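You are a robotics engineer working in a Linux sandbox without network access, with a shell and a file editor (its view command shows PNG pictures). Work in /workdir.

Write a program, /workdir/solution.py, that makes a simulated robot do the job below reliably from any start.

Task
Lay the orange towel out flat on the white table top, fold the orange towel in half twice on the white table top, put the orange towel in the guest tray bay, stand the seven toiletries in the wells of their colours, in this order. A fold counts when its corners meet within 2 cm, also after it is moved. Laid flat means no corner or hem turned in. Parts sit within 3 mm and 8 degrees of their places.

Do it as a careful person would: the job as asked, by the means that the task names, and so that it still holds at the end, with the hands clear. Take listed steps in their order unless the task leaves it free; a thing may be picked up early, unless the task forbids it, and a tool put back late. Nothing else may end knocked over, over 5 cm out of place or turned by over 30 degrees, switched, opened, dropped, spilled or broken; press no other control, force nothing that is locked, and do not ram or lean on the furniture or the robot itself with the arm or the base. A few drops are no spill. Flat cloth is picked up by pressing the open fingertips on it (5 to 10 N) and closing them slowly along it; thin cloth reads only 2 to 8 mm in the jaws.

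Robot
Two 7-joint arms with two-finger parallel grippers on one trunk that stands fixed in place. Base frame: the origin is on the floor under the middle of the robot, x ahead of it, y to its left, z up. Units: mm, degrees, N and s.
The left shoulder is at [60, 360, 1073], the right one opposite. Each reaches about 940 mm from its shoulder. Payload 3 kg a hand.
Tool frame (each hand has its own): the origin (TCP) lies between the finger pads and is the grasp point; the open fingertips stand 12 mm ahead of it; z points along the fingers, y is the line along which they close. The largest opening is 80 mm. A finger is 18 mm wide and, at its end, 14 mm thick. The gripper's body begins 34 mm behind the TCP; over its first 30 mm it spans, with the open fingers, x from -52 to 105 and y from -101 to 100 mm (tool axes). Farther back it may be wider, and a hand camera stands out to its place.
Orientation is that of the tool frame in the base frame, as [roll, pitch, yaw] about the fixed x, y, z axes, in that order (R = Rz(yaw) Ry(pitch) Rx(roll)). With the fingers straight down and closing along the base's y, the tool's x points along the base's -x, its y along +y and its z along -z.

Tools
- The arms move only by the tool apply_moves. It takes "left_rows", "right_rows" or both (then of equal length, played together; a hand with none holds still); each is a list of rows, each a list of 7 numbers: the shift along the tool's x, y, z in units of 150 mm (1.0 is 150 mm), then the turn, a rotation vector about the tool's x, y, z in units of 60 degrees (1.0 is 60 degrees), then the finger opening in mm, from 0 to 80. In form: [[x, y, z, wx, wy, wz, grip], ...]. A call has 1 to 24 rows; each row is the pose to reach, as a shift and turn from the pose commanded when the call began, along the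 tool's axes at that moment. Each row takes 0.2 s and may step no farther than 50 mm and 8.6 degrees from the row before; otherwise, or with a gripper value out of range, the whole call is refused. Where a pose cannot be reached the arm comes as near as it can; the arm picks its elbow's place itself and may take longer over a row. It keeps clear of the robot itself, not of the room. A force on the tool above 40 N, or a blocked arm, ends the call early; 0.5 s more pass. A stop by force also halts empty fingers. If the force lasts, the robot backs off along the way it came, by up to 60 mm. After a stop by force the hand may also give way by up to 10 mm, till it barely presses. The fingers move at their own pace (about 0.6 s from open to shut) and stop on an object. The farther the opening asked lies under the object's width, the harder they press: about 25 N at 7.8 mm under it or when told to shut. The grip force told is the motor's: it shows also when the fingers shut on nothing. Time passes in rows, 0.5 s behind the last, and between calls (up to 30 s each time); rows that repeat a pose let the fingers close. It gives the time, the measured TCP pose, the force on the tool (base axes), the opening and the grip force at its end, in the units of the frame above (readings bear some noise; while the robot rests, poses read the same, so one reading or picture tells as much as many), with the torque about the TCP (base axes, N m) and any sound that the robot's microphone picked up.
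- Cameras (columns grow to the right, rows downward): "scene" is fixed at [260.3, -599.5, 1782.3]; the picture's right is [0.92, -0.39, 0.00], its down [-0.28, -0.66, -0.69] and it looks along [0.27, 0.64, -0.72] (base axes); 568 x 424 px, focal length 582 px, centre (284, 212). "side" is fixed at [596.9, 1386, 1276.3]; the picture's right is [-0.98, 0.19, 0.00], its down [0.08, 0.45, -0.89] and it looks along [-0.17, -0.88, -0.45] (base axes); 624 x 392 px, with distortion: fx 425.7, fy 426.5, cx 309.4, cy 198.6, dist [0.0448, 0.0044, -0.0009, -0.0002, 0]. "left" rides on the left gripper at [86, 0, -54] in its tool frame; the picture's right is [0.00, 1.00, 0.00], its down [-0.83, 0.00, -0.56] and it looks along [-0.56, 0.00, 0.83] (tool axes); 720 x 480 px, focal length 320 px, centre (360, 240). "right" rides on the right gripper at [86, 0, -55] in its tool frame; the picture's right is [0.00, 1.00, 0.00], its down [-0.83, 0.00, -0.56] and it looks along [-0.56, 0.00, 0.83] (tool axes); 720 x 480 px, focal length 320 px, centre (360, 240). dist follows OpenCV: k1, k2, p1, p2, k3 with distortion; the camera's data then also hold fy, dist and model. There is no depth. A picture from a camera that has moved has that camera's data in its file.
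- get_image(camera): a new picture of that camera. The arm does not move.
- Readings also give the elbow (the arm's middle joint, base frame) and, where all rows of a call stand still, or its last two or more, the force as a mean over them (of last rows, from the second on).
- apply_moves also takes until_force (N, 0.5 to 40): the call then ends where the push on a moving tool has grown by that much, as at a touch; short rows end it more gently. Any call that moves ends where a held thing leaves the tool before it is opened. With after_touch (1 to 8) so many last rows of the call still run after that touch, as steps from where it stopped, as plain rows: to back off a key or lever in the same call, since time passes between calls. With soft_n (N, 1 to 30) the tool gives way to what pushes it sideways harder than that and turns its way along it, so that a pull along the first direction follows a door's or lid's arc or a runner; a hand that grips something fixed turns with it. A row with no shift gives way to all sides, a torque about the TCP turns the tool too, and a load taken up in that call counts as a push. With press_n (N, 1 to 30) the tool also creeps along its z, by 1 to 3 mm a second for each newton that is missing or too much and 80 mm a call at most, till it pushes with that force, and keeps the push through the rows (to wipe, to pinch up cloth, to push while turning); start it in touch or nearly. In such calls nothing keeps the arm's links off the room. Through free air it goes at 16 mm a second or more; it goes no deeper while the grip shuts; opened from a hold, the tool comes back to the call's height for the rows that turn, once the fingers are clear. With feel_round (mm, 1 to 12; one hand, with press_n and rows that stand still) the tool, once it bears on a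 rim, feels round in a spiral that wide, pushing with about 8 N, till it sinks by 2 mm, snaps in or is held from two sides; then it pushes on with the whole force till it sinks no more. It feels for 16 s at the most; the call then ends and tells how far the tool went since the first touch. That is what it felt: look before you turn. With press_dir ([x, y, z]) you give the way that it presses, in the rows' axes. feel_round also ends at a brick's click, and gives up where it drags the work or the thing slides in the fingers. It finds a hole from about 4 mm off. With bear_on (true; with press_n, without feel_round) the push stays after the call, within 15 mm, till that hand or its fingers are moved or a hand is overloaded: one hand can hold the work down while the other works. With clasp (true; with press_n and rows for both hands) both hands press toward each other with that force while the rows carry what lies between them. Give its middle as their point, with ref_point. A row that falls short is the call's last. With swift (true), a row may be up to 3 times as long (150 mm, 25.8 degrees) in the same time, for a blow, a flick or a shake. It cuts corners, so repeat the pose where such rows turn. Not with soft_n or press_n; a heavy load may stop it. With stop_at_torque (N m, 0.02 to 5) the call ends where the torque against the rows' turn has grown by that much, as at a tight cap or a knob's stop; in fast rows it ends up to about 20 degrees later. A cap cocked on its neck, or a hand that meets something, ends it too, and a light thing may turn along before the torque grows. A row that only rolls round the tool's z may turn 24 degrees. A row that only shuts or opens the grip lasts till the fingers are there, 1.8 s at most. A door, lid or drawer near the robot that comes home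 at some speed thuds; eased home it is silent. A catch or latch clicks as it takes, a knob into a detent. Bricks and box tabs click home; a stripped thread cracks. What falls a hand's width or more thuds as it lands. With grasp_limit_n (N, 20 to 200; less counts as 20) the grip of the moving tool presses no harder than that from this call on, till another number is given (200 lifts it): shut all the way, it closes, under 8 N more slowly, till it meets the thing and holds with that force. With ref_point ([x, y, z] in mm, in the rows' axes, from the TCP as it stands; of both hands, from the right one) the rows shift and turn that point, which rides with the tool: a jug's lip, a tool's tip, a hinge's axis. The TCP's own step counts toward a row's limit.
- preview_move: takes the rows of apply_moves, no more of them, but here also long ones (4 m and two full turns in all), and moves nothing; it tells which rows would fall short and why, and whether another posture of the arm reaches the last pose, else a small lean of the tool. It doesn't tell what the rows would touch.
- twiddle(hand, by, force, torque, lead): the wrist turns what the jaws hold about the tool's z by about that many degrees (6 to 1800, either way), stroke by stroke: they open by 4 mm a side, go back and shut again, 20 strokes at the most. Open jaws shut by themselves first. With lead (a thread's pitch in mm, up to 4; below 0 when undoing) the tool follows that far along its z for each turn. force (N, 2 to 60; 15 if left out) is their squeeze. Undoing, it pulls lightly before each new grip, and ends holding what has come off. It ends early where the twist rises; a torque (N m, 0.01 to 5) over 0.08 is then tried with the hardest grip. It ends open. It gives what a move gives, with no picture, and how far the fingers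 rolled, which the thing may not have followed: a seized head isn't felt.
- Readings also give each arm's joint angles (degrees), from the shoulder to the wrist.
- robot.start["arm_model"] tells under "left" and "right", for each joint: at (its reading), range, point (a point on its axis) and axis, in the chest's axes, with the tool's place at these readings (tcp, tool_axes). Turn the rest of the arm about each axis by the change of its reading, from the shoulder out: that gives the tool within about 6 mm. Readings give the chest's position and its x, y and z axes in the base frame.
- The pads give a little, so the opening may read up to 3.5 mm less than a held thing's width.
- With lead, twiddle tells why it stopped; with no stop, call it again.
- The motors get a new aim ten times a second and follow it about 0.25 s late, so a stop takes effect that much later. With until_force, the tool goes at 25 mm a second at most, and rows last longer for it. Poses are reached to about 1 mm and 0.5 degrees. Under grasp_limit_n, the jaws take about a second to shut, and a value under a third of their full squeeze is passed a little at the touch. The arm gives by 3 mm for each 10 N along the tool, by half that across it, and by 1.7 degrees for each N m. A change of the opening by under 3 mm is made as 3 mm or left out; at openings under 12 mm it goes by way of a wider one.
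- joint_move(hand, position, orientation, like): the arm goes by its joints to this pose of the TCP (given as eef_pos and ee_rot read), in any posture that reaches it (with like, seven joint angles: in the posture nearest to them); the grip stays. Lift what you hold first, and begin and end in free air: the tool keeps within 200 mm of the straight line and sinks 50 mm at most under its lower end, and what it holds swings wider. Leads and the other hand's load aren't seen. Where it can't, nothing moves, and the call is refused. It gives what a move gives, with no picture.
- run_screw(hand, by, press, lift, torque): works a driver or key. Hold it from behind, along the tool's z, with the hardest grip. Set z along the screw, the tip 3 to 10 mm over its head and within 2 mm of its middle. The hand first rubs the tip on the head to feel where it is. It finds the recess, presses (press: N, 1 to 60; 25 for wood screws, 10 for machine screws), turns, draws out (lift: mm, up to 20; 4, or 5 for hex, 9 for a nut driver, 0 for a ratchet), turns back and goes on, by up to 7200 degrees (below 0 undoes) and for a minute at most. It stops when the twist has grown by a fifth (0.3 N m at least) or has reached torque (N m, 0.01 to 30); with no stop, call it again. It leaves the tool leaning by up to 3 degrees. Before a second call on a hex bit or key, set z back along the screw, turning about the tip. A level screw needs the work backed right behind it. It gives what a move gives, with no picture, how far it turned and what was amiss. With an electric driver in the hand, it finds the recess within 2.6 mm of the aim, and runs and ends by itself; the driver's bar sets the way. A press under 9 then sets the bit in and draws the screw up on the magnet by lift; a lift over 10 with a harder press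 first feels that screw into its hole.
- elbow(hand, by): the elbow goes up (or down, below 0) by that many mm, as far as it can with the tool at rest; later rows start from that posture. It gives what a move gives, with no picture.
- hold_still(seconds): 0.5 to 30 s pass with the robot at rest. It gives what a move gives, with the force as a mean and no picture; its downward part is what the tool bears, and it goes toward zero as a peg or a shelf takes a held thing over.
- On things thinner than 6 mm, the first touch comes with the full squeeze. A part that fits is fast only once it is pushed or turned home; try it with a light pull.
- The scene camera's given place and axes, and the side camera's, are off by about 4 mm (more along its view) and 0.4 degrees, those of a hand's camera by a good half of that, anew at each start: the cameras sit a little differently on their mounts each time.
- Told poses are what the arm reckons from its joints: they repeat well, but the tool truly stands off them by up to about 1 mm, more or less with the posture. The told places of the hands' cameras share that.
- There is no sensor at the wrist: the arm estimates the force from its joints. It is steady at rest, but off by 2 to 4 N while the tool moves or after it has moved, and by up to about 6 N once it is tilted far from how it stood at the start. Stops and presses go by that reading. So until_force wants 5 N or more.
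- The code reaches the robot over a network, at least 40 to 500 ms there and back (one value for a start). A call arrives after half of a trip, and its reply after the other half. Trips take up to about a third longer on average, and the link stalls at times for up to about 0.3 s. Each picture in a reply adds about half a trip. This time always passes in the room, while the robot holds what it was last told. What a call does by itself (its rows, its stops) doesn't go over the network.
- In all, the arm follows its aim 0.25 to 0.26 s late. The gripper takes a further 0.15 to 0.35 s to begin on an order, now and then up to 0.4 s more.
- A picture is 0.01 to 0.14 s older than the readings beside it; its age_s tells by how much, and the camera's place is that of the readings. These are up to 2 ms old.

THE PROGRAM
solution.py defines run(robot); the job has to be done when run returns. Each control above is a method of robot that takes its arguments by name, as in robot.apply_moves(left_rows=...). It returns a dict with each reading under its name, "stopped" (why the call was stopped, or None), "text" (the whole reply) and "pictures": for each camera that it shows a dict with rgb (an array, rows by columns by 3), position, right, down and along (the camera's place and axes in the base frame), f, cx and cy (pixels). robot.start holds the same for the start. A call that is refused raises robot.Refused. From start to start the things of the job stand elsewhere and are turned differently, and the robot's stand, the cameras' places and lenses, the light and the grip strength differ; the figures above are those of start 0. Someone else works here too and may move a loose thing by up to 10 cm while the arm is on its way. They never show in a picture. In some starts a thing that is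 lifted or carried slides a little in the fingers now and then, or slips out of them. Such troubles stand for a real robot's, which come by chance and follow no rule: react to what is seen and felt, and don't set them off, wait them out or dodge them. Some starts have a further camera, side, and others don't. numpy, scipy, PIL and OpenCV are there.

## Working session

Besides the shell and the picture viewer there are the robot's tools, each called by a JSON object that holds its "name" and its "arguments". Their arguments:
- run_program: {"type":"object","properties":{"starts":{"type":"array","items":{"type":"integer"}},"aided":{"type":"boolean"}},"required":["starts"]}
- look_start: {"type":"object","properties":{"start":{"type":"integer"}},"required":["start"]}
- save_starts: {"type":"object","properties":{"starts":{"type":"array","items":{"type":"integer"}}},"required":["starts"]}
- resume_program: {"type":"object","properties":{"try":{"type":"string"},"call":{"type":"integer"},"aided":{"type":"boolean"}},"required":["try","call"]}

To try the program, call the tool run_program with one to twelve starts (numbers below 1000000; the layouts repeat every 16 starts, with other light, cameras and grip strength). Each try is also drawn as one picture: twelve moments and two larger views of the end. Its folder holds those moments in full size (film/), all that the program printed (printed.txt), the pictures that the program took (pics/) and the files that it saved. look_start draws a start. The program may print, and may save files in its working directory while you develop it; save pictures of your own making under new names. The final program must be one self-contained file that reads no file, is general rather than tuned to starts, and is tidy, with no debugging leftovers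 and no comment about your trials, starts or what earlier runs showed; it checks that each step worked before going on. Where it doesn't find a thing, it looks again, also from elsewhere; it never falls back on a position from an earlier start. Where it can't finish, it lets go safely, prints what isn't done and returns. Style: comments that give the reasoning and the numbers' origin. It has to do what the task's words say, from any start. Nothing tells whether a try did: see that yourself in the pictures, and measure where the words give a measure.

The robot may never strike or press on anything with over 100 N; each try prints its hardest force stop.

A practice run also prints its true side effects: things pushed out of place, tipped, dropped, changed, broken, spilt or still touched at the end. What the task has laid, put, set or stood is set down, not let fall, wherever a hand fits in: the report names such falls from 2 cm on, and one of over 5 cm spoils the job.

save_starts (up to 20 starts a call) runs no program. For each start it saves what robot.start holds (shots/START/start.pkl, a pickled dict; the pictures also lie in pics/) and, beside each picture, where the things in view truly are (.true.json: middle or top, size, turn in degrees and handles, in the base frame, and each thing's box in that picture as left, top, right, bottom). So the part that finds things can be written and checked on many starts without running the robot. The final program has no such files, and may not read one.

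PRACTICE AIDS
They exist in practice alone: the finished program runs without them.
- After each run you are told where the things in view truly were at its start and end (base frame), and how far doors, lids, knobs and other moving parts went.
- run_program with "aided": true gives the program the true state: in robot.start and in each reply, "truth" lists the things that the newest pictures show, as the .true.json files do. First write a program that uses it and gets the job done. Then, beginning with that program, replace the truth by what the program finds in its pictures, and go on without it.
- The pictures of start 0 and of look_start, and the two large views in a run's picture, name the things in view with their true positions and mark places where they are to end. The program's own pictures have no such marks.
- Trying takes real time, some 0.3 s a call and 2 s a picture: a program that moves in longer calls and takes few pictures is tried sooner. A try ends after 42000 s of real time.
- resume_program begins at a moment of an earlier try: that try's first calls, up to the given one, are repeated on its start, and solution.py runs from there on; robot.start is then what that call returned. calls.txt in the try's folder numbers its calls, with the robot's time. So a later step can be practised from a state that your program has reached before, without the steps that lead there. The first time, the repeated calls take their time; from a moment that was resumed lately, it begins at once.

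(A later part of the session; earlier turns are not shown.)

```bash
cd /workdir && ls p src && cat build.sh && wc -l p/*.py && cat p/a_arms.py
```

```text
p:
a_arms.py
b_see.py
c_room.py
e_bottles.py
t_bottles.py
t_dev.py
t_survey.py

src:
base0.py
base1.py
exp1.py
exp2.py
exp3.py
runR.py
runR2.py
runX.py
runX2.py
runY.py
see0.py
#!/bin/bash
cd /workdir; cat p/a_arms.py p/b_see.py p/c_room.py p/e_bottles.py $(ls p/d_*.py 2>/dev/null) p/t_dev.py $1 > solution.py; python3 -m pyflakes solution.py 2>/dev/null; python3 -c "import ast;ast.parse(open('solution.py').read())"
  247 p/a_arms.py
  376 p/b_see.py
  168 p/c_room.py
  214 p/e_bottles.py
    8 p/t_bottles.py
   28 p/t_dev.py
   19 p/t_survey.py
 1060 total
"""Lay out and fold the orange towel, put it in the tray's bay, stand the toiletries in their wells.

Lengths are in mm and angles in degrees, in the robot's base frame. Everything is found with the two
hand cameras, and is looked at again just before it is touched, since loose things may be moved.
"""
import itertools
import operator

import cv2
import numpy as np
from scipy import ndimage, optimize, sparse
from scipy.spatial.transform import Rotation

HANDS = ('left', 'right')
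SIDE = {'left': 1, 'right': -1}
SHOULDER = {'left': np.array([60., 360, 1073]), 'right': np.array([60., -360, 1073])}
CAMERA = np.array([85.5, 0, -54])   # a hand camera's place in the tool frame
CAMERA_TILT = 34.2                  # angle between its view and the fingers
TABLE = 740.                        # height of the table top
TRAVEL = TABLE + 150                # fingertips at this height clear everything that stands on the table


class Trouble(Exception):
    """A step went wrong; the caller looks again and retries, or gives up."""


# ---------------------------------------------------------------- geometry

def norm(v):
    return float(np.linalg.norm(v))


def unit(v):
    return np.array(v, float) / max(norm(v), 1e-9)


def bearing(v):
    return np.degrees(np.arctan2(v[1], v[0]))


def heading(angle):
    return np.array([np.cos(np.radians(angle)), np.sin(np.radians(angle))])


def normal(v):
    """v turned left by a right angle."""
    return np.array([-v[1], v[0]])


def wrap(angle, middle=0.):
    return (angle - middle + 180) % 360 - 180 + middle


# A pose is [x, y, z, yaw, lean_x, lean_y, grip]. At yaw 0 the fingers close along the base's y and the
# camera is on the robot's side. The lean tells where the fingers point, in degrees from straight down.
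# Yaw is kept unwrapped, so that interpolating it never winds the wrist through its end stop.

def axes(pose):
    lean = Rotation.from_rotvec([pose[5], -pose[4], 0], degrees=True)
    return (lean * Rotation.from_euler('z', pose[3], degrees=True)).as_matrix() @ np.diag([-1., 1, -1])


def middle_yaw(hand, xy):
    """The yaw at which the last joint (range -209 to 119) is in the middle of its travel."""
    return bearing(np.asarray(xy[:2]) - SHOULDER[hand][:2]) - 45 * SIDE[hand]


def easy_yaw(hand, xy, yaw, limit=140):
    """This yaw, or the one opposite (the jaws are symmetric) if the wrist would be near its stop."""
    middle = middle_yaw(hand, xy)
    return wrap(yaw if abs(wrap(yaw - middle)) < limit else yaw + 180, middle)


def stretch(hand, pose):
    """Distance from shoulder to wrist, which lies 207 behind the TCP and 88 off the tool's axis."""
    z = axes(pose)[:, 2]
    w = pose[:3] - SHOULDER[hand] - 207 * z
    return norm(w - 88 * unit(w - (w @ z) * z))


def in_reach(hand, pose):
    """Upper arm and forearm span 720 when straight and about 200 when the elbow is shut."""
    return 235 < stretch(hand, pose) < 700


def least_lean(hand, point):
    """The smallest lean toward or away from the shoulder with which the hand reaches a point."""
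    out = unit(point[:2] - SHOULDER[hand][:2])
    for angle in sorted(range(-40, 61, 2), key=abs):
        if in_reach(hand, np.array([*point[:3], 0, *(angle * out), 0])):
            break
    return angle * out


# ---------------------------------------------------------------- arms

class Arms:
    """Moves the hands through absolute poses and keeps track of what was commanded."""

    def __init__(self, robot):
        self.robot = robot
        self.reply = robot.hold_still(seconds=.5)
        self.pose = {hand: self.measured(hand) for hand in HANDS}
        for hand in HANDS:
            self.pose[hand][6] = 0 if self.reply[hand + '_gripper_force'] > 10 else min(80, round(self.gap(hand)))
        self.lost = False       # set when the robot tells that a held thing has left the fingers
        self.free_x = 660.      # up to here a hand can turn and lean without meeting the wall's rail
        self.mount = {}         # each hand camera's mounting error, found in its first picture

    def gap(self, hand):
        return self.reply[hand + '_finger_gap']

    def measured(self, hand):
        turn = Rotation.from_euler('xyz', self.reply[hand + '_ee_rot'], degrees=True).as_matrix()
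        point, z = np.array(self.reply[hand + '_eef_pos']), turn[:, 2]
        lean = unit(z[:2]) * np.degrees(np.arctan2(norm(z[:2]), -z[2]))
        x = Rotation.from_rotvec([-lean[1], lean[0], 0], degrees=True).apply(turn[:, 0])
        return np.array([*point, wrap(bearing(-x), middle_yaw(hand, point)), *lean, 0.])

    def sync(self, hand):
        self.pose[hand][:6] = self.measured(hand)[:6]

    @staticmethod
    def changed(hand, pose, xy=None, z=None, yaw=None, lean=None, grip=None):
        """A copy of the pose with some parts replaced; a moved hand leans as little as it can."""
        pose = pose.copy()
        for where, value in ((slice(0, 2), xy), (2, z), (3, yaw), (slice(4, 6), lean), (6, grip)):
            if value is not None:
                pose[where] = value
        if lean is None and (xy is not None or z is not None):
            pose[4:6] = least_lean(hand, pose)
        return pose

    def plan(self, ways, step):
        """Cuts the hands' ways into rows of at most `step` mm and 7.8 degrees (the limit is 8.6)."""
        rows, last = [], {hand: self.pose[hand] for hand in ways}
        for marks in zip(*ways.values()):
            goal = {hand: self.changed(hand, last[hand], **mark) if isinstance(mark, dict) else np.array(mark, float)
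                    for hand, mark in zip(ways, marks)}
            moves = [goal[hand] - last[hand] for hand in ways]
            count = int(np.ceil(max(max(1, norm(d[:3]) / step, norm(d[3:6]) / 7.8) for d in moves)))
            rows += [{hand: last[hand] + d * (i + 1) / count for hand, d in zip(ways, moves)} for i in range(count)]
            last = goal
        return rows

    def relative(self, hand, pose):
        back = axes(self.pose[hand]).T
        turn = Rotation.from_matrix(back @ axes(pose)).as_rotvec(degrees=True)
        return [float(v) for v in (*(back @ (pose - self.pose[hand])[:3] / 150), *(turn / 60), np.clip(pose[6], 0, 80))]

    def move(self, ways, step=45., stop_if_lost=False, **options):
        """Takes each hand along its way, a list of poses or of changes to the pose before.

        Returns why the robot stopped early, or None. A stop that was not asked for raises Trouble.
        """
        rows = self.plan(ways, step)
        while rows:
            batch, rows = rows[:24], rows[24:]
            self.reply = self.robot.apply_moves(
                **{hand + '_rows': [self.relative(hand, row[hand]) for row in batch] for hand in ways}, **options)
            stopped = self.reply['stopped']
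            for hand in ways:
                self.pose[hand] = batch[-1][hand].copy()
                if stopped or 'press_n' in options:
                    self.sync(hand)
            if not stopped:
                if any(norm((self.measured(hand) - self.pose[hand])[:3]) > 20 for hand in ways):
                    log(self.reply['text'])
                    for hand in ways:
                        self.sync(hand)
                    raise Trouble('the arm fell short of its aim')
                continue
            if 'left the' not in stopped:
                if options.keys() & {'until_force', 'feel_round'}:
                    return stopped
                raise Trouble(f'the arm was stopped: {stopped}')
            self.lost = True
            if stop_if_lost:
                return stopped
            # Cloth settling in the jaws is also told as a loss, so finish the way and judge afterwards.
            done = np.argmin([sum(norm((row[h] - self.pose[h])[:6]) + .1 * abs(row[h][6] - self.gap(h)) for h in ways)
                              for row in batch])
            rest = batch[min(done + 1, len(batch) - 1):] + rows
            for hand in ways:
                self.pose[hand][6] = batch[done][hand][6]
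            rows = self.plan({hand: [row[hand] for row in rest] for hand in ways}, step)
        return None

    def can_follow(self, hand, *way):
        rows = self.plan({hand: list(way)}, 150)
        rows = [self.relative(hand, rows[i][hand]) for i in np.unique(np.linspace(0, len(rows) - 1, 24).round().astype(int))]
        text = self.robot.preview_move(**{hand + '_rows': rows})['text']
        log('PREVIEW', text)
        return 'short by' not in text

    def go(self, hand, *way, **options):
        return self.move({hand: list(way)}, **options)

    def withdrawn(self, hand):
        """The way up to travel height and back from the wall, without turning."""
        up = self.pose[hand].copy()
        up[2] = max(up[2], TRAVEL)
        back = up.copy()
        back[0] = min(back[0], self.free_x)
        if not in_reach(hand, back):
            back[4:6] = least_lean(hand, back)
        return [up, back]

    def park(self, *hands):
        """Out to the hand's own side, where it hinders neither the other arm nor its view."""
        spots = {hand: np.array([340., 680 * SIDE[hand]]) for hand in hands}
        ways = {hand: self.withdrawn(hand) + [dict(xy=spot, z=TABLE + 280, yaw=0, grip=80)]
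                for hand, spot in spots.items() if norm(self.pose[hand][:2] - spot) > 10}
        if ways:
            self.move(ways)
        for hand in ways:
            self.raise_elbow(hand)

    def raise_elbow(self, hand):
        """The elbow drifts sideways over many moves; it is safest upright."""
        if abs(self.reply[hand + '_joint angles'][2]) > 45:
            self.reply = self.robot.elbow(hand=hand, by=200)

    def make_room(self, hand, xy):
        """Parks the other hand if it is empty and near the place where this one is going."""
        other = HANDS[hand == 'left']
        if self.pose[other][6] > 10 and SIDE[other] * (self.pose[other][1] - xy[1]) < 450:
            self.park(other)

    @staticmethod
    def viewpoint(xy, height, pitch=0., yaw=0.):
        """The pose that puts the camera over xy, looking `pitch` away from straight down toward `yaw`."""
        pose = np.array([0, 0, 0, yaw, *((pitch - CAMERA_TILT) * heading(yaw)), 80])
        pose[:3] = np.array([*xy, TABLE + height]) - axes(pose) @ CAMERA
        return pose

    def picture(self, hand):
        shot = self.robot.get_image(camera=hand)['pictures'][hand]
        if hand not in self.mount and self.gap(hand) > 79:
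            self.mount[hand] = Picture(shot).mount()
        return Picture(shot, self.gap(hand), self.mount.get(hand, np.zeros(4)))

    def look(self, hand, xy, height, pitch=0., yaw=0.):
        pose = self.viewpoint(xy, height, pitch, yaw)
        self.make_room(hand, xy)
        self.go(hand, *self.withdrawn(hand), pose, pose)    # the repeated row lets the arm settle
        return self.picture(hand)
```

```bash
cd /workdir && cat p/b_see.py
```

```text
# ---------------------------------------------------------------- pictures

# Hue range and least saturation of each colour, after balancing on the white table.
COLOURS = {'red': (-12, 8, .5), 'towel': (10, 29, .3), 'bamboo': (30, 50, .25), 'yellow': (41, 62, .66),
           'green': (110, 160, .35), 'pale blue': (185, 225, .13), 'blue': (212, 240, .5),
           'purple': (255, 295, .3), 'pink': (312, 347, .25)}


# The straight edges of a wide open finger's pad, in the tool frame, as fitted to hand camera pictures.
PAD_EDGES = (((6.5, 41.5, 12), (6.5, 51.3, 12)), ((6.5, 51.3, 12), (6.5, 51.3, -4.5)),
             ((6.5, 49.3, -4.5), (-9.8, 49.3, -4.5)), ((-9.8, 49.3, -4.5), (-9.8, 42, -4.5)))
PAD_SPAN = 50.


def in_camera(points):
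    """Points of the tool frame along the camera's right, down and view."""
    c, s = heading(CAMERA_TILT)
    return (points - CAMERA) @ np.array([[0, 1, 0], [-c, 0, -s], [-s, 0, c]]).T


def box_corners(box):
    return np.array(list(itertools.product(*box)), float)


def finger_boxes(opening):
    """Tip and shank of both fingers as (x, y, z) ranges in the tool frame."""
    half = opening / 2
    return [((-width, width), sorted((side * (half + inner), side * (half + outer))), along)
            for side in (-1, 1) for width, inner, outer, along in ((10, 0, 15, (-10, 12)), (12, 4, 27, (-34, -6)))]


class Picture:
    """A hand camera's picture, white-balanced, with the camera's geometry."""

    def __init__(self, shot, opening=80, mount=(0, 0, 0, 0)):
        told = np.array([shot['right'], shot['down'], shot['along']], float)
        self.position = shot['position'] + np.array(mount[:3]) @ told
        self.turn = Rotation.from_euler('z', mount[3] / PAD_SPAN).as_matrix() @ told
        self.focal, self.centre = shot['f'], np.array([shot['cx'], shot['cy']]) - .5
        rgb = shot['rgb'].astype(np.float32)
        # The brighter half of the nearly grey pixels is table top.
        some = rgb[::4, ::4].reshape(-1, 3)
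        grey = some[some.min(1) >= min(.75, np.percentile(some.min(1) / (some.max(1) + 1), 90)) * (some.max(1) + 1)]
        self.rgb = rgb / np.median(grey[grey.max(1) >= np.median(grey.max(1))], 0)
        self.hue, self.saturation, self.value = cv2.split(
            cv2.cvtColor(cv2.GaussianBlur(self.rgb, (0, 0), .7), cv2.COLOR_RGB2HSV))
        # The hand's own fingers hide a part; the margin is for the camera's uncertain mount.
        self.clear, self.blurred = np.ones(rgb.shape[:2], np.float32), {}
        for box in finger_boxes(opening):
            self.cover(self.clear, shot['position'] + in_camera(box_corners(box)) @ told, 5)

    def mount(self):
        """How the camera truly sits: its shift along its own axes, and its roll as a rise over PAD_SPAN.

        The mount is off by some millimetres, more than a well's play. The black pads of the wide open
        fingers are in every picture at a known place, so their outline tells the error.
        """
        share = np.linspace(.2, .8, 6)[:, None]
        edges = [in_camera((a + share * (b - a)) * [1, side, 1]) for side in (-1, 1) for a, b in np.array(PAD_EDGES)]
        light = np.log(self.rgb.mean(2) + .03)

        def score(p, image, width):
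            roll = Rotation.from_euler('z', p[3] / PAD_SPAN).as_matrix()
            d = (np.array(edges) - p[:3]) @ roll.T
            uv = self.centre + self.focal * d[..., :2] / d[..., 2:]
            out = (uv[:, -1] - uv[:, 0])[:, None, ::-1] * [1, -1] * np.repeat([-1, 1], len(PAD_EDGES))[:, None, None]
            out *= width / np.linalg.norm(out, axis=-1, keepdims=True)
            inside, outside = (ndimage.map_coordinates(image, (uv + k * out).T[::-1], order=1) for k in (-1, 1))
            return np.mean(np.tanh((outside - inside) / 1.5))

        coarse, fine = (cv2.GaussianBlur(light, (0, 0), blur) for blur in (2.5, 1.))
        shifts = np.arange(-6, 7, 1.5)
        p = max(itertools.product(shifts, shifts, (-6, -3, 0, 3, 6), [0]), key=lambda q: score(np.array(q), coarse, 3))
        p = climb(lambda q: score(q, coarse, 3), np.array(p), 1.)[0]
        return climb(lambda q: score(q, fine, 1), p, .4)[0]

    def project(self, points):
        d = (np.asarray(points, float) - self.position) @ self.turn.T
        return self.centre + self.focal * d[..., :2] / np.maximum(d[..., 2:], 1e-3)

    def cover(self, image, points, margin):
        """Sets the outline of a convex body, and a margin in pixels round it, to zero."""
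        hull = cv2.convexHull(np.clip(self.project(points), -5000, 5000).round().astype(np.int32))
        cv2.fillConvexPoly(image, hull, 0)
        cv2.polylines(image, [hull], True, 0, 2 * margin + 1)

    def slopes(self, blur):
        """The products xx, xy and yy of the colours' slopes along columns and rows, blurred by some pixels."""
        if blur not in self.blurred:
            smooth = cv2.GaussianBlur(np.sqrt(self.rgb), (0, 0), 1.)
            x, y = (cv2.Sobel(smooth, -1, *order, scale=1 / 8) for order in ((1, 0), (0, 1)))
            products = np.stack([(x * x).sum(2), (x * y).sum(2), (y * y).sum(2)], -1) * self.clear[..., None]
            self.blurred[blur] = cv2.GaussianBlur(products, (0, 0), blur) if blur else products
        return self.blurred[blur]

    def colour(self, name):
        if name == 'white':
            return ((self.saturation < .17) & (self.value > .3)).astype(np.float32)
        low, high, saturation = COLOURS[name]
        inside = ((self.hue - low) % 360 < high - low) & (self.saturation > saturation) & (self.value > .12)
        return inside.astype(np.float32)

    def sample(self, image, points):
        """The image's values at a two-dimensional array of points in space; zero outside the picture."""
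        uv = self.project(points).astype(np.float32)
        if len(uv) > 30000:     # OpenCV takes no longer arrays
            return np.concatenate([self.sample(image, part) for part in np.array_split(points, 2)])
        return cv2.remap(image, uv[..., 0], uv[..., 1], cv2.INTER_LINEAR)


def grid(xs, ys, z):
    x, y = np.meshgrid(xs, ys, indexing='ij')
    return np.stack([x, y, np.full(x.shape, float(z))], -1)


def largest(mask):
    labels, count = ndimage.label(mask)
    return labels == 1 + np.argmax(np.bincount(labels.ravel())[1:]) if count else mask


def ring(radius, count=16):
    return radius * heading(np.arange(count) * 360 / count).T


def raised(xy, z):
    return np.concatenate([xy, np.broadcast_to(z, xy.shape[:-1])[..., None]], -1)


def climb(score, start, step):
    """The nearest maximum of a function of a few lengths."""
    simplex = np.vstack([start, start + step * np.eye(len(start))])
    best = optimize.minimize(lambda p: -score(p), start, method='Nelder-Mead',
                             options=dict(initial_simplex=simplex, xatol=.05, fatol=1e-4))
    return best.x, -best.fun


# ---------------------------------------------------------------- table and tray

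def table_edge(pictures, axis, start, sign, across):
    """The first straight, long drop in whiteness met going from `start` along an axis; None if unseen."""
    along = start + sign * np.arange(0, 900., 2)
    points = grid(along, np.arange(*across, 4.), TABLE)
    points = points if axis == 0 else points[..., [1, 0, 2]]
    drops = []
    for picture in pictures:
        white = picture.sample(picture.rgb.min(2), points)
        seen = picture.sample(picture.clear, points) > .99
        drops.append(np.ma.masked_array(1 - white[3:] / (white[:-3] + .01), ~(seen[3:] & seen[:-3])))
    drops = np.ma.concatenate(drops, axis=1)
    drop = np.where(drops.count(1) > 20, np.ma.median(drops, axis=1).filled(0), 0)
    found = np.nonzero((drop > .15) & (drop == ndimage.maximum_filter1d(drop, 7)))[0]
    return along[found[0]] + 3 * sign if len(found) else None


class Tray:
    """The tray's place. Its u axis runs along the row of wells, and v from the wells to the bay.

    Sizes as measured on the tray: 330 x 290 outside, 26 high, floors 6 thick; the bay is 314 x 210;
    the wells share the bay's length evenly, and each has a 30 x 17 colour patch beside it.
    """
    HALF = np.array([165., 145.])
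    RIM, FLOOR = TABLE + 26, TABLE + 6
    BAY, BAY_HALF = np.array([0., 32.]), np.array([157., 105.])
    ROW = (np.arange(7) - 3) * 314 / 7
    WELL, PATCH, PATCH_HALF = -118.6, -86.5, np.array([15., 8.5])

    def __init__(self, centre, angle, order=None):
        self.centre, self.angle, self.order = np.array(centre, float), angle, order

    def point(self, uv):
        u = heading(self.angle)
        return self.centre + np.asarray(uv, float) @ np.array([u, normal(u)])

    def local(self, xy):
        u = heading(self.angle)
        return (np.asarray(xy, float) - self.centre) @ np.array([u, normal(u)]).T

    def outline(self):
        return self.point(box_corners(zip(-self.HALF, self.HALF)))

    def well(self, name):
        return self.point([self.ROW[self.order.index(name)], self.WELL])

    def seat(self, name):
        return raised(self.well(name), self.FLOOR)

    def patch(self, index, scale=1.):
        """Points that fill the colour patch of a well."""
        inside = grid(np.linspace(-1, 1, 5), np.linspace(-1, 1, 4), 0)[..., :2] * self.PATCH_HALF * scale
        return raised(self.point(inside + [self.ROW[index], self.PATCH]), self.RIM)

    @classmethod
    def find(cls, picture):
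        """From a picture that shows most of the tray: its outline, then the side that has the patches."""
        points = grid(np.arange(150, 1100., 2), picture.position[1] + np.arange(-700, 700., 2), cls.RIM)
        labels, count = ndimage.label(ndimage.binary_opening(picture.sample(picture.colour('bamboo'), points) > .5))
        masks = [picture.colour(name) for name in BOTTLES]
        for label in range(1, count + 1):
            blob = points[labels == label][:, :2].astype(np.float32)
            if len(blob) * 4 < 50000:
                continue
            centre, size, angle = cv2.minAreaRect(blob)
            if np.abs(np.sort(size) - np.sort(2 * cls.HALF)).max() > 45:
                continue
            for quarter, shift in itertools.product(range(4), (0, -8, 8)):
                tray = cls(centre, wrap(angle + 90 * quarter))
                tray.centre = tray.point([0, shift])
                match = np.array([[picture.sample(mask, tray.patch(i, .6)).mean() for mask in masks] for i in range(7)])
                wells, names = optimize.linear_sum_assignment(-match)
                if np.sum(match[wells, names] > .5) >= 6:
                    tray.order = [list(BOTTLES)[i] for i in names]
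                    return tray.refined(picture, 14)
        return None

    def refined(self, picture, reach=6, focus=None, ignore=1.):
        """The tray shifted and turned so that the rims of its wells and patches lie on the picture's edges.

        With a focus (a well's name) what lies near that well counts most. The result's `match` is
        about 0.5 to 0.85 for a true fit, and under 0.3 if the tray isn't there.
        """
        spots, across = [], []
        for u, name in zip(self.ROW, self.order):
            spots.append([u, self.WELL] + ring(BOTTLES[name].radius + 1, 20))
            across.append(ring(1, 20))
            for side in ring(1, 4).round():
                spots.append([u, self.PATCH] + (side + np.linspace(-.7, .7, 5)[:, None] * normal(side)) * self.PATCH_HALF)
                across.append(np.tile(side, (5, 1)))
        spots, across = np.vstack(spots), np.vstack(across)
        pivot = np.array([self.ROW[self.order.index(focus)] if focus else 0, self.WELL])
        weight = np.exp(-(spots[:, 0] - pivot[0]) ** 2 / (2 * 50 ** 2)) if focus else 1
        pixel = norm(picture.position - raised(self.point(pivot), self.RIM)) / picture.focal
        image, clear = np.log(picture.rgb + .05), picture.clear * ignore

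        def moved(p):       # p: shift of the pivot along u and v, and of a point 135 along the row across it
            tray = Tray(self.centre, self.angle + np.degrees(p[2] / 135), self.order)
            tray.centre += self.point(pivot + p[:2]) - tray.point(pivot)
            return tray

        def score(p, blurred, width):
            points = raised(moved(p).point(spots + np.array([-width, width])[:, None, None] * across), self.RIM)
            seen = picture.sample(clear, points).min(0) * weight
            contrast = np.linalg.norm(np.diff(picture.sample(blurred, points), axis=0)[0], axis=-1)
            return np.sum(seen * np.tanh(contrast / .6)) / max(seen.sum(), 25 if focus else 80)

        coarse, fine = (cv2.GaussianBlur(image, (0, 0), blur) for blur in (1.5 / pixel, max(.8, .6 / pixel)))
        shifts = np.arange(-reach, reach + 1, 2.)
        p = max(itertools.product(shifts, shifts, [0.]), key=lambda q: score(np.array(q), coarse, 2.5))
        p, match = climb(lambda q: score(q, coarse, 2.5), np.array(p), 2.)
        tray = moved(climb(lambda q: score(q, fine, max(1.2 * pixel, .8)), p, .7)[0])
        tray.match = match
        return tray


WELL_DEPTH = Tray.RIM - Tray.FLOOR


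# ---------------------------------------------------------------- bottles

UP = np.array([0, 0, 1.])
SCORE = operator.itemgetter(2)     # of a sighting: (foot, axis, score)
FAINT_EDGE = .006       # slope per pixel just above the cameras' grain


class Bottle:
    """A toiletry: a cylinder with a cap, 15 high, on a bevelled shoulder. Sizes as measured in pictures.

    Its place is given by `foot`, the middle of its bottom, and `axis`, the unit vector toward its cap.
    """

    def __init__(self, name, diameter, height, cap):
        self.name, self.radius, self.height, self.cap = name, diameter / 2, height, cap / 2
        self.shoulder = height - (15 if cap < diameter - 4 else 0)

    def body(self, foot, axis=UP):
        """Points all over the surface."""
        levels = [(self.radius, along) for along in np.linspace(0, self.shoulder + 3, 7)]
        levels += [(radius, self.height + 3) for radius in (self.cap, self.cap / 3)]
        points = np.vstack([raised(ring(radius, 12), along) for radius, along in levels])
        return foot + Rotation.align_vectors([axis], [UP])[0].apply(points)

    def surface(self, eye, feet, axes, spots):
        """Points and directions on the bottle for each place, as the eye faces it.

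        Each spot is (radius, height, angle from the side that faces the eye, runs along the axis).
        """
        radius, along, angle, straight = np.array(spots, float).T
        to_eye = eye - feet
        near = to_eye - np.sum(to_eye * axes, -1, keepdims=True) * axes
        distance = np.linalg.norm(near, axis=-1, keepdims=True) + 1e-6
        near /= distance
        # From close by, the silhouette lies a little short of a right angle from the near side.
        angle = np.radians(angle) - straight * np.sign(angle) * np.arcsin(np.minimum(radius / distance, 1))
        near, side, axes = near[:, None], np.cross(axes, near)[:, None], np.broadcast_to(axes, feet.shape)[:, None]
        c, s = np.cos(angle)[..., None], np.sin(angle)[..., None]
        points = feet[:, None] + along[:, None] * axes + radius[:, None] * (c * near + s * side)
        return points, np.where(straight[:, None] > 0, axes, c * side - s * near)

    def edges(self, low, high):
        """The spots on the bottle's edges between two heights: bevelled foot, sides, the cap's base, sides and top."""
        spots = [(self.radius, 1.5, angle, 0) for angle in np.linspace(-70, 70, 9)]
        spots += [(self.radius, along, angle, 1) for along in np.linspace(4, self.shoulder - 6, 7) for angle in (-90, 90)]
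        spots += [(self.cap, self.height, angle, 0) for angle in range(-165, 180, 30)]
        if self.shoulder < self.height:
            spots += [(self.cap + .5, self.shoulder, angle, 0) for angle in np.linspace(-60, 60, 5)]
            spots += [(self.cap, self.height - down, angle, 1) for down in (3, 6) for angle in (-90, 90)]
        return [spot for spot in spots if low <= spot[1] <= high]

    def match(self, picture, feet, axes, blur, span=(0, 99)):
        """For each place, how well the edges lie along the picture's, up to 1. Without blur: how sharply."""
        points, along = self.surface(picture.position, feet, axes, self.edges(*span))
        dx, dy = np.moveaxis(picture.project(points + along) - picture.project(points), -1, 0)
        xx, xy, yy = np.moveaxis(picture.sample(picture.slopes(blur), points), -1, 0)
        across = np.maximum(xx * dy ** 2 - 2 * xy * dx * dy + yy * dx ** 2, 0) / (dx ** 2 + dy ** 2 + 1e-9)
        return np.mean((2 * across - xx - yy) / (xx + yy + FAINT_EDGE ** 2) if blur else across ** .25, axis=1)

    def refined(self, picture, foot, axis, span):
        """The place shifted along the table, and swung if the bottle lies, till it fits best; and a score."""
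        lying = abs(axis[2]) < .5

        def place(p):
            swung = unit(axis + np.cross(UP, axis) * p[-1] * lying / self.height)
            return (foot + [p[0], p[1], 0])[None], swung[None]

        p, score = climb(lambda q: self.match(picture, *place(q), 1., span)[0], np.zeros(2 + lying), 1.)
        feet, axes = place(climb(lambda q: self.match(picture, *place(q), 0, span)[0], p, .5)[0])
        return feet[0], axes[0], score

    def find(self, picture, feet, axes=UP, ignore=1., span=(0, 99)):
        """The best of the places at which the cap has the right colour: (foot, axis, score up to 1)."""
        axes = np.broadcast_to(axes, feet.shape)
        mask = picture.colour(self.name) * picture.clear * ignore
        keep = picture.sample(mask, (feet + (self.height - 5) * axes)[:, None])[:, 0] > .5
        if keep.any():
            cap = [(self.cap * .8, self.height - down, angle, 0) for down in (1, 6, 12) for angle in (-50, 0, 50)]
            keep[keep] = picture.sample(mask, self.surface(picture.position, feet[keep], axes[keep], cap)[0]).mean(1) > .7
        if not keep.any():
            return feet[0], axes[0], 0.
        feet, axes = feet[keep], axes[keep]
        rough = self.match(picture, feet, axes, 2., span)
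        some = np.argsort(rough)[-300:]
        best = some[np.argmax(rough[some] + 2 * self.match(picture, feet[some], axes[some], .7, span))]
        return self.refined(picture, feet[best], axes[best], span)

    def find_lying(self, picture, places, ignore):
        """As find, for the bottle lying with its cap over one of the places, where the picture has an edge nearby."""
        caps = places + self.radius * UP
        energy = picture.slopes(4.)[..., ::2].sum(2)
        edgy = picture.colour(self.name) * picture.clear * ignore * (energy > 2.5 * np.median(energy))
        caps = caps[picture.sample(edgy, caps[:, None])[:, 0] > .5]
        caps = caps[::1 + len(caps) // 3000]
        if not len(caps):
            return places[0], UP, 0.
        axes = np.tile(raised(ring(1, 36), 0), (len(caps), 1))
        foot, axis, score = self.find(picture, np.repeat(caps, 36, axis=0) - (self.height - 5) * axes, axes, ignore)
        return max((foot, axis, score), self.refined(picture, foot + self.height * axis, -axis, (0, 99)), key=SCORE)

    def held_foot(self, picture, expected):
        """Where the foot of the held bottle is, if it is at the expected height; and a score.

        The rims of the label and of the well run alongside the foot's edge, which is the outermost
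        one that has no wood on its inner side.
        """
        near = raised(unit((picture.position - expected)[:2]), 0)
        feet = expected + np.outer(np.arange(8, -8, -.5), near)
        wood = (np.abs(picture.hue - 33) < 20) & (picture.saturation > .2) & (picture.colour(self.name) < .5)
        inner = self.surface(picture.position, feet, UP, [(self.radius - 2, 1.5, a, 0) for a in range(-30, 31, 10)])[0]
        score = self.match(picture, feet, UP, .7, (0, 2)) * (1 - picture.sample(wood.astype(np.float32), inner).mean(1))
        foot = feet[np.argmax((score > .8 * score.max()) & (score == ndimage.maximum_filter1d(score, 5)))]
        foot, _, score = self.refined(picture, foot, UP, (0, 20))
        return foot, score


BOTTLES = {bottle.name: bottle for bottle in (
    Bottle('red', 34, 47, 33), Bottle('blue', 32, 71, 25), Bottle('pink', 32, 71, 25), Bottle('white', 28, 75.5, 20.5),
    Bottle('yellow', 28, 81, 21), Bottle('green', 28, 81, 21), Bottle('purple', 25, 86, 18))}
```

```bash
cd /workdir && cat p/c_room.py p/t_dev.py p/t_bottles.py
```

```text
# ---------------------------------------------------------------- the room

# The hand behind its fingers as boxes in the tool frame: body, the box on its back, camera, wrist.
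HAND_BOXES = [((-32, 32), (-102, 102), (-105, -34)), ((-53, -30), (-40, 40), (-100, -34)),
              ((30, 120), (-24, 24), (-100, -40)), ((-55, 55), (-55, 55), (-270, -100))]
WALL_FITTINGS = 75.     # how far the rail and the hand towel on it stand out from the wall


def hand_corners(pose):
    """The corners of each of the hand's boxes, fingers last."""
    return np.array([box_corners(box) for box in HAND_BOXES + finger_boxes(pose[6])]) @ axes(pose).T + pose[:3]


class Room:
    """What is known of the table, the tray and the bottles, kept up to date from the pictures."""

    def __init__(self, arms):
        self.arms = arms
        self.loose = {}         # name -> (foot, axis) of the bottles that are not in their wells
        self.cloth = np.zeros((0, 3))       # points on the towel while it is on the table
        self.bay_top = Tray.FLOOR
        self.upset = False      # whether something has happened that may have left a bottle lying
        self.seated = set()     # names of the bottles that are in their wells
        self.tray = self.near = self.far = self.left = self.right = None
        self.bare_wall = np.array([])       # values of y at which nothing hangs on the wall

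    def survey(self):
        """Finds the tray, the table's edges and the bottles."""
        arms, pictures = self.arms, []
        for x, y, height in ((420, 280, 480), (480, 200, 520), (400, 480, 520)):
            arms.move({hand: [arms.viewpoint((x, y * SIDE[hand]), height, 12)] * 2 for hand in HANDS})
            pictures += [arms.picture(hand) for hand in HANDS]
            self.tray = next(filter(None, map(Tray.find, pictures)), None)
            if self.tray is None:
                continue
            # The search for each edge starts on the table, just outside the tray.
            low, high = self.tray.outline().min(0), self.tray.outline().max(0)
            self.near = table_edge(pictures, 0, self.tray.centre[0], -1, (high[1] + 30, high[1] + 600))
            self.left = table_edge(pictures, 1, high[1] + 50, 1, (low[0], high[0] + 200))
            self.right = table_edge(pictures, 1, low[1] - 25, -1, (low[0], high[0] + 200))
            if None not in (self.near, self.left, self.right):
                break
        else:
            raise Trouble('the tray or the edges of the table were not found')
        pictures += self.scan()
        self.far = table_edge(pictures, 0, high[0] + 50, 1, (self.right + 30, self.left - 30))
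        if self.far is None:
            raise Trouble('the far edge of the table was not found')
        arms.free_x = self.far - 230
        # The hand towel hangs down to about the bottles' caps; where it isn't seen to be absent, it counts as there.
        ys = np.arange(self.right - 100, self.left + 100, 10.)
        strip = grid(ys, TABLE + np.arange(100, 160., 10), self.far - WALL_FITTINGS + 10)[..., [2, 0, 1]]
        seen = sum(p.sample(p.clear, strip).sum(1) for p in pictures)
        blue = sum(p.sample(p.clear * p.colour('pale blue'), strip).sum(1) for p in pictures)
        self.bare_wall = ys[ndimage.binary_erosion((seen > 1.5) & (blue < .25 * seen), iterations=3)]

    def find_tray(self):
        """Looks for the tray again, where it was and then round about."""
        for shift in ((0, 0), (0, -120), (0, 120), (100, 0)):
            x, y = self.tray.centre + shift
            tray = Tray.find(self.arms.look('right' if y < 60 else 'left', (max(x - 110, 380), y), 480, 12))
            if tray is not None:
                self.tray = tray
                return
        raise Trouble('the tray was not found')

    def scan(self):
        """Looks along the table for the bottles, from more places while one is in doubt. Returns the pictures."""
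        pictures, best = [], {}
        x = min(self.near + 215, 560)
        views = [(x, self.right + along, 330, 35) for along in (170, 390, 610)]
        views += [(x - 70, self.right + along, 400, 8) for along in (230, 520)]
        views += [(x + 50, self.right + along, 300, 25) for along in (500, 280, 80)] + [(x - 20, self.right + 850, 420, 20)]
        for x, y, height, pitch in views:
            if len(pictures) >= 3 and all(name in best and best[name][2] > .65 for name in BOTTLES.keys() - self.seated):
                break
            pictures.append(self.arms.look('right' if y < 60 else 'left', (x, y), height, pitch))
            for name, sighting in self.sightings(pictures[-1]).items():
                best[name] = max(sighting, best.get(name, sighting), key=SCORE)
        self.loose = {name: sighting[:2] for name, sighting in best.items()}
        return pictures

    def floor(self, xy):
        """The height of what a bottle would rest on: table, tray, or the towel in the bay."""
        uv = self.tray.local(xy)
        in_bay = np.all(np.abs(uv - Tray.BAY) < Tray.BAY_HALF, axis=-1)
        return np.where(in_bay, self.bay_top, np.where(np.all(np.abs(uv) < Tray.HALF, axis=-1), Tray.RIM, TABLE))

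    def places(self, step, margin=10):
        """A grid of points on the table and the tray."""
        far = self.far or self.near + 700
        xy = grid(np.arange(self.near + margin, far - margin, step), np.arange(self.right + margin, self.left - margin, step), 0)
        return raised(xy[..., :2], self.floor(xy[..., :2]))

    def free_spots(self, near):
        """Places on the table with room for the hand all round, the nearest first."""
        spots = self.places(30, 90).reshape(-1, 3)
        spots = spots[np.any(np.abs(self.tray.local(spots[:, :2])) > Tray.HALF + 60, axis=1) & (spots[:, 0] < self.far - 170)]
        crowd = np.linalg.norm(spots[:, None, :2] - self.obstacles()[::5, :2], axis=-1).min(1)
        return spots[np.argsort(np.linalg.norm(spots[:, :2] - near, axis=1) + 8 * np.maximum(110 - crowd, 0))]

    def unhidden(self, picture):
        """A mask that leaves out the seated bottles."""
        mask = np.ones_like(picture.clear)
        for name in self.seated:
            picture.cover(mask, BOTTLES[name].body(self.tray.seat(name)), 2)
        return mask

    def sightings(self, picture):
        """Name -> (foot, axis, score) of the loose bottles that the picture shows, standing or lying."""
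        places, found, ignore = self.places(3).reshape(-1, 3), {}, self.unhidden(picture)
        for index in range(7):
            picture.cover(ignore, self.tray.patch(index).reshape(-1, 3), 0)
        for name in sorted(BOTTLES.keys() - self.seated, key='white'.__eq__):   # white last: labels are white too
            bottle = BOTTLES[name]
            best = bottle.find(picture, places, UP, ignore)
            if best[2] < .78 and self.upset:
                best = max(best, bottle.find_lying(picture, places, ignore), key=SCORE)
            if best[2] > .54:
                found[name] = best
                picture.cover(ignore, bottle.body(*best[:2]), 0)
        return found

    def update(self, picture):
        """Takes over the places of the bottles that a close picture shows well, and returns their names."""
        found = {name: sighting[:2] for name, sighting in self.sightings(picture).items() if sighting[2] > .62}
        self.loose.update(found)
        return set(found)

    def check_wells(self):
        """Finds out which bottles stand in their wells, from beside the row, where a wrong height would show."""
        spot = self.tray.point([0, Tray.WELL + 85])
        picture = self.arms.look('right', spot, 320, 0, easy_yaw('right', spot, self.tray.angle + 90))
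        tray = self.tray.refined(picture, 6, ignore=self.unhidden(picture))
        if tray.match < .35:
            raise Trouble('the tray is not where it was')
        self.tray, self.seated = tray, set()
        for name, bottle in BOTTLES.items():
            seat = tray.seat(name)
            feet = grid(*(seat[:2, None] + np.arange(-12, 13, 2.)), seat[2]).reshape(-1, 3)
            foot, _, score = bottle.find(picture, feet, span=(WELL_DEPTH + 10, 99))
            log('   well', name, foot - seat, score)
            if score > .4 and norm(foot - seat) < 4:
                self.seated.add(name)

    def obstacles(self, without=None):
        """Points on all the bottles but one, and on the towel."""
        bodies = [BOTTLES[name].body(*place) for name, place in self.loose.items() if name != without]
        bodies += [BOTTLES[name].body(self.tray.seat(name)) for name in self.seated]
        return np.vstack(bodies + [self.cloth, np.zeros((1, 3))])

    def clearance(self, pose, obstacles):
        """The least distance of the hand from the obstacles, the wall, the tray and, but for the fingers, the table."""
        turn, boxes = axes(pose), np.array(HAND_BOXES + finger_boxes(pose[6]), float)
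        local = ((obstacles - pose[:3]) @ turn)[:, None]
        outside = np.maximum(boxes[..., 0] - local, local - boxes[..., 1])
        gap = np.min(np.linalg.norm(np.maximum(outside, 0), axis=-1) + np.minimum(outside.max(-1), 0))
        corners = hand_corners(pose)
        x, y, z = corners.reshape(-1, 3).T
        wall = self.far - x - np.where(z > TABLE + 280, WALL_FITTINGS, 8)
        # The hand towel hangs free, so it may be brushed where a bottle stands right under it.
        hung = (z > TABLE + 85) & (np.abs(y[:, None] - np.append(self.bare_wall, np.inf)).min(1) > 6)
        soft = np.where(hung, (self.far - x - WALL_FITTINGS + 28) / 2, np.inf)
        body = corners[:len(HAND_BOXES)].reshape(-1, 3)
        over_tray = np.all(np.abs(self.tray.local(body[:, :2])) < Tray.HALF + 25, axis=1)
        height = body[:, 2] - np.where(over_tray, max(Tray.RIM, self.bay_top), TABLE)
        return min(gap, wall.min(), soft.min(), height.min())

# ---- development only
import time, traceback
np.set_printoptions(precision=1, suppress=True, linewidth=250)
LOG = open('log.txt', 'w')
def log(*a): print(*[round(x, 2) if isinstance(x, float) else x for x in a], file=LOG, flush=True)
class Spy:
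    def __init__(s, robot): s.r = robot; s.n = 0; s.truth = {t['name']: t for t in robot.start.get('truth', [])}; s.Refused = robot.Refused; s.start = robot.start
    def __getattr__(s, name):
        def call(**k):
            t = time.time(); r = getattr(s.r, name)(**k); s.n += 1
            hs = [h for h in HANDS if h + '_rows' in k or k.get('hand') == h]
            o = [f'[{s.n}] {name[:5]} {time.time() - t:.0f}s t={r.get("time")}', {a: b for a, b in k.items() if 'rows' not in a and 'dir' not in a} or '']
            for h in hs: o += [h[0].upper(), np.array(r[h + '_eef_pos']), np.array(r[h + '_ee_rot']).round(), 'F', np.array(r[h + '_ft_force']), 'gap', r[h + '_finger_gap'], np.round(r[h + '_joint angles']).astype(int)]
            log(*o, (r.get('stopped') or '').split(';')[0][11:])
            for t in r.get('truth', []):
                old = s.truth.get(t['name']); s.truth[t['name']] = t
                if t['name'] == 'orange towel':
                    if old is None or old['own_corners'] != t['own_corners']: log('     TRUTH', np.array(t['own_corners']).astype(int).tolist(), t['lies_open'], t['top_z'])
                elif old and 'centre' in t and 'towel' not in t['name'] and 'pyjama' not in t['name'] and norm(np.subtract(old['centre'], t['centre'])) > 1.5: log('     TRUTH', t['name'], t['centre'], t.get('tilt'))
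            return r
        return call
def report(room):
    T = room.arms.robot.truth
    log('edges', room.near, room.far, room.right, room.left, 'tray', room.tray.centre, room.tray.angle, 'bare', room.bare_wall[[0, -1]] if len(room.bare_wall) else None, room.bare_wall[np.nonzero(np.diff(room.bare_wall) > 11)[0][:, None] + [0, 1]])
    for n, xy in room.loose.items():
        t = [v for k, v in T.items() if k.startswith(n) and 'table' not in k]
        log('   ', n, xy, xy - t[0]['centre'][:2] if t else '')
def run(robot):
    arms = Arms(Spy(robot)); room = Room(arms)
    try:
        room.survey(); report(room)
        Stocker(room).run()
        arms.look('right', room.tray.point([0, -118]), 330)
    except Exception as e:
        log(traceback.format_exc()); print('FAIL', repr(e))
```

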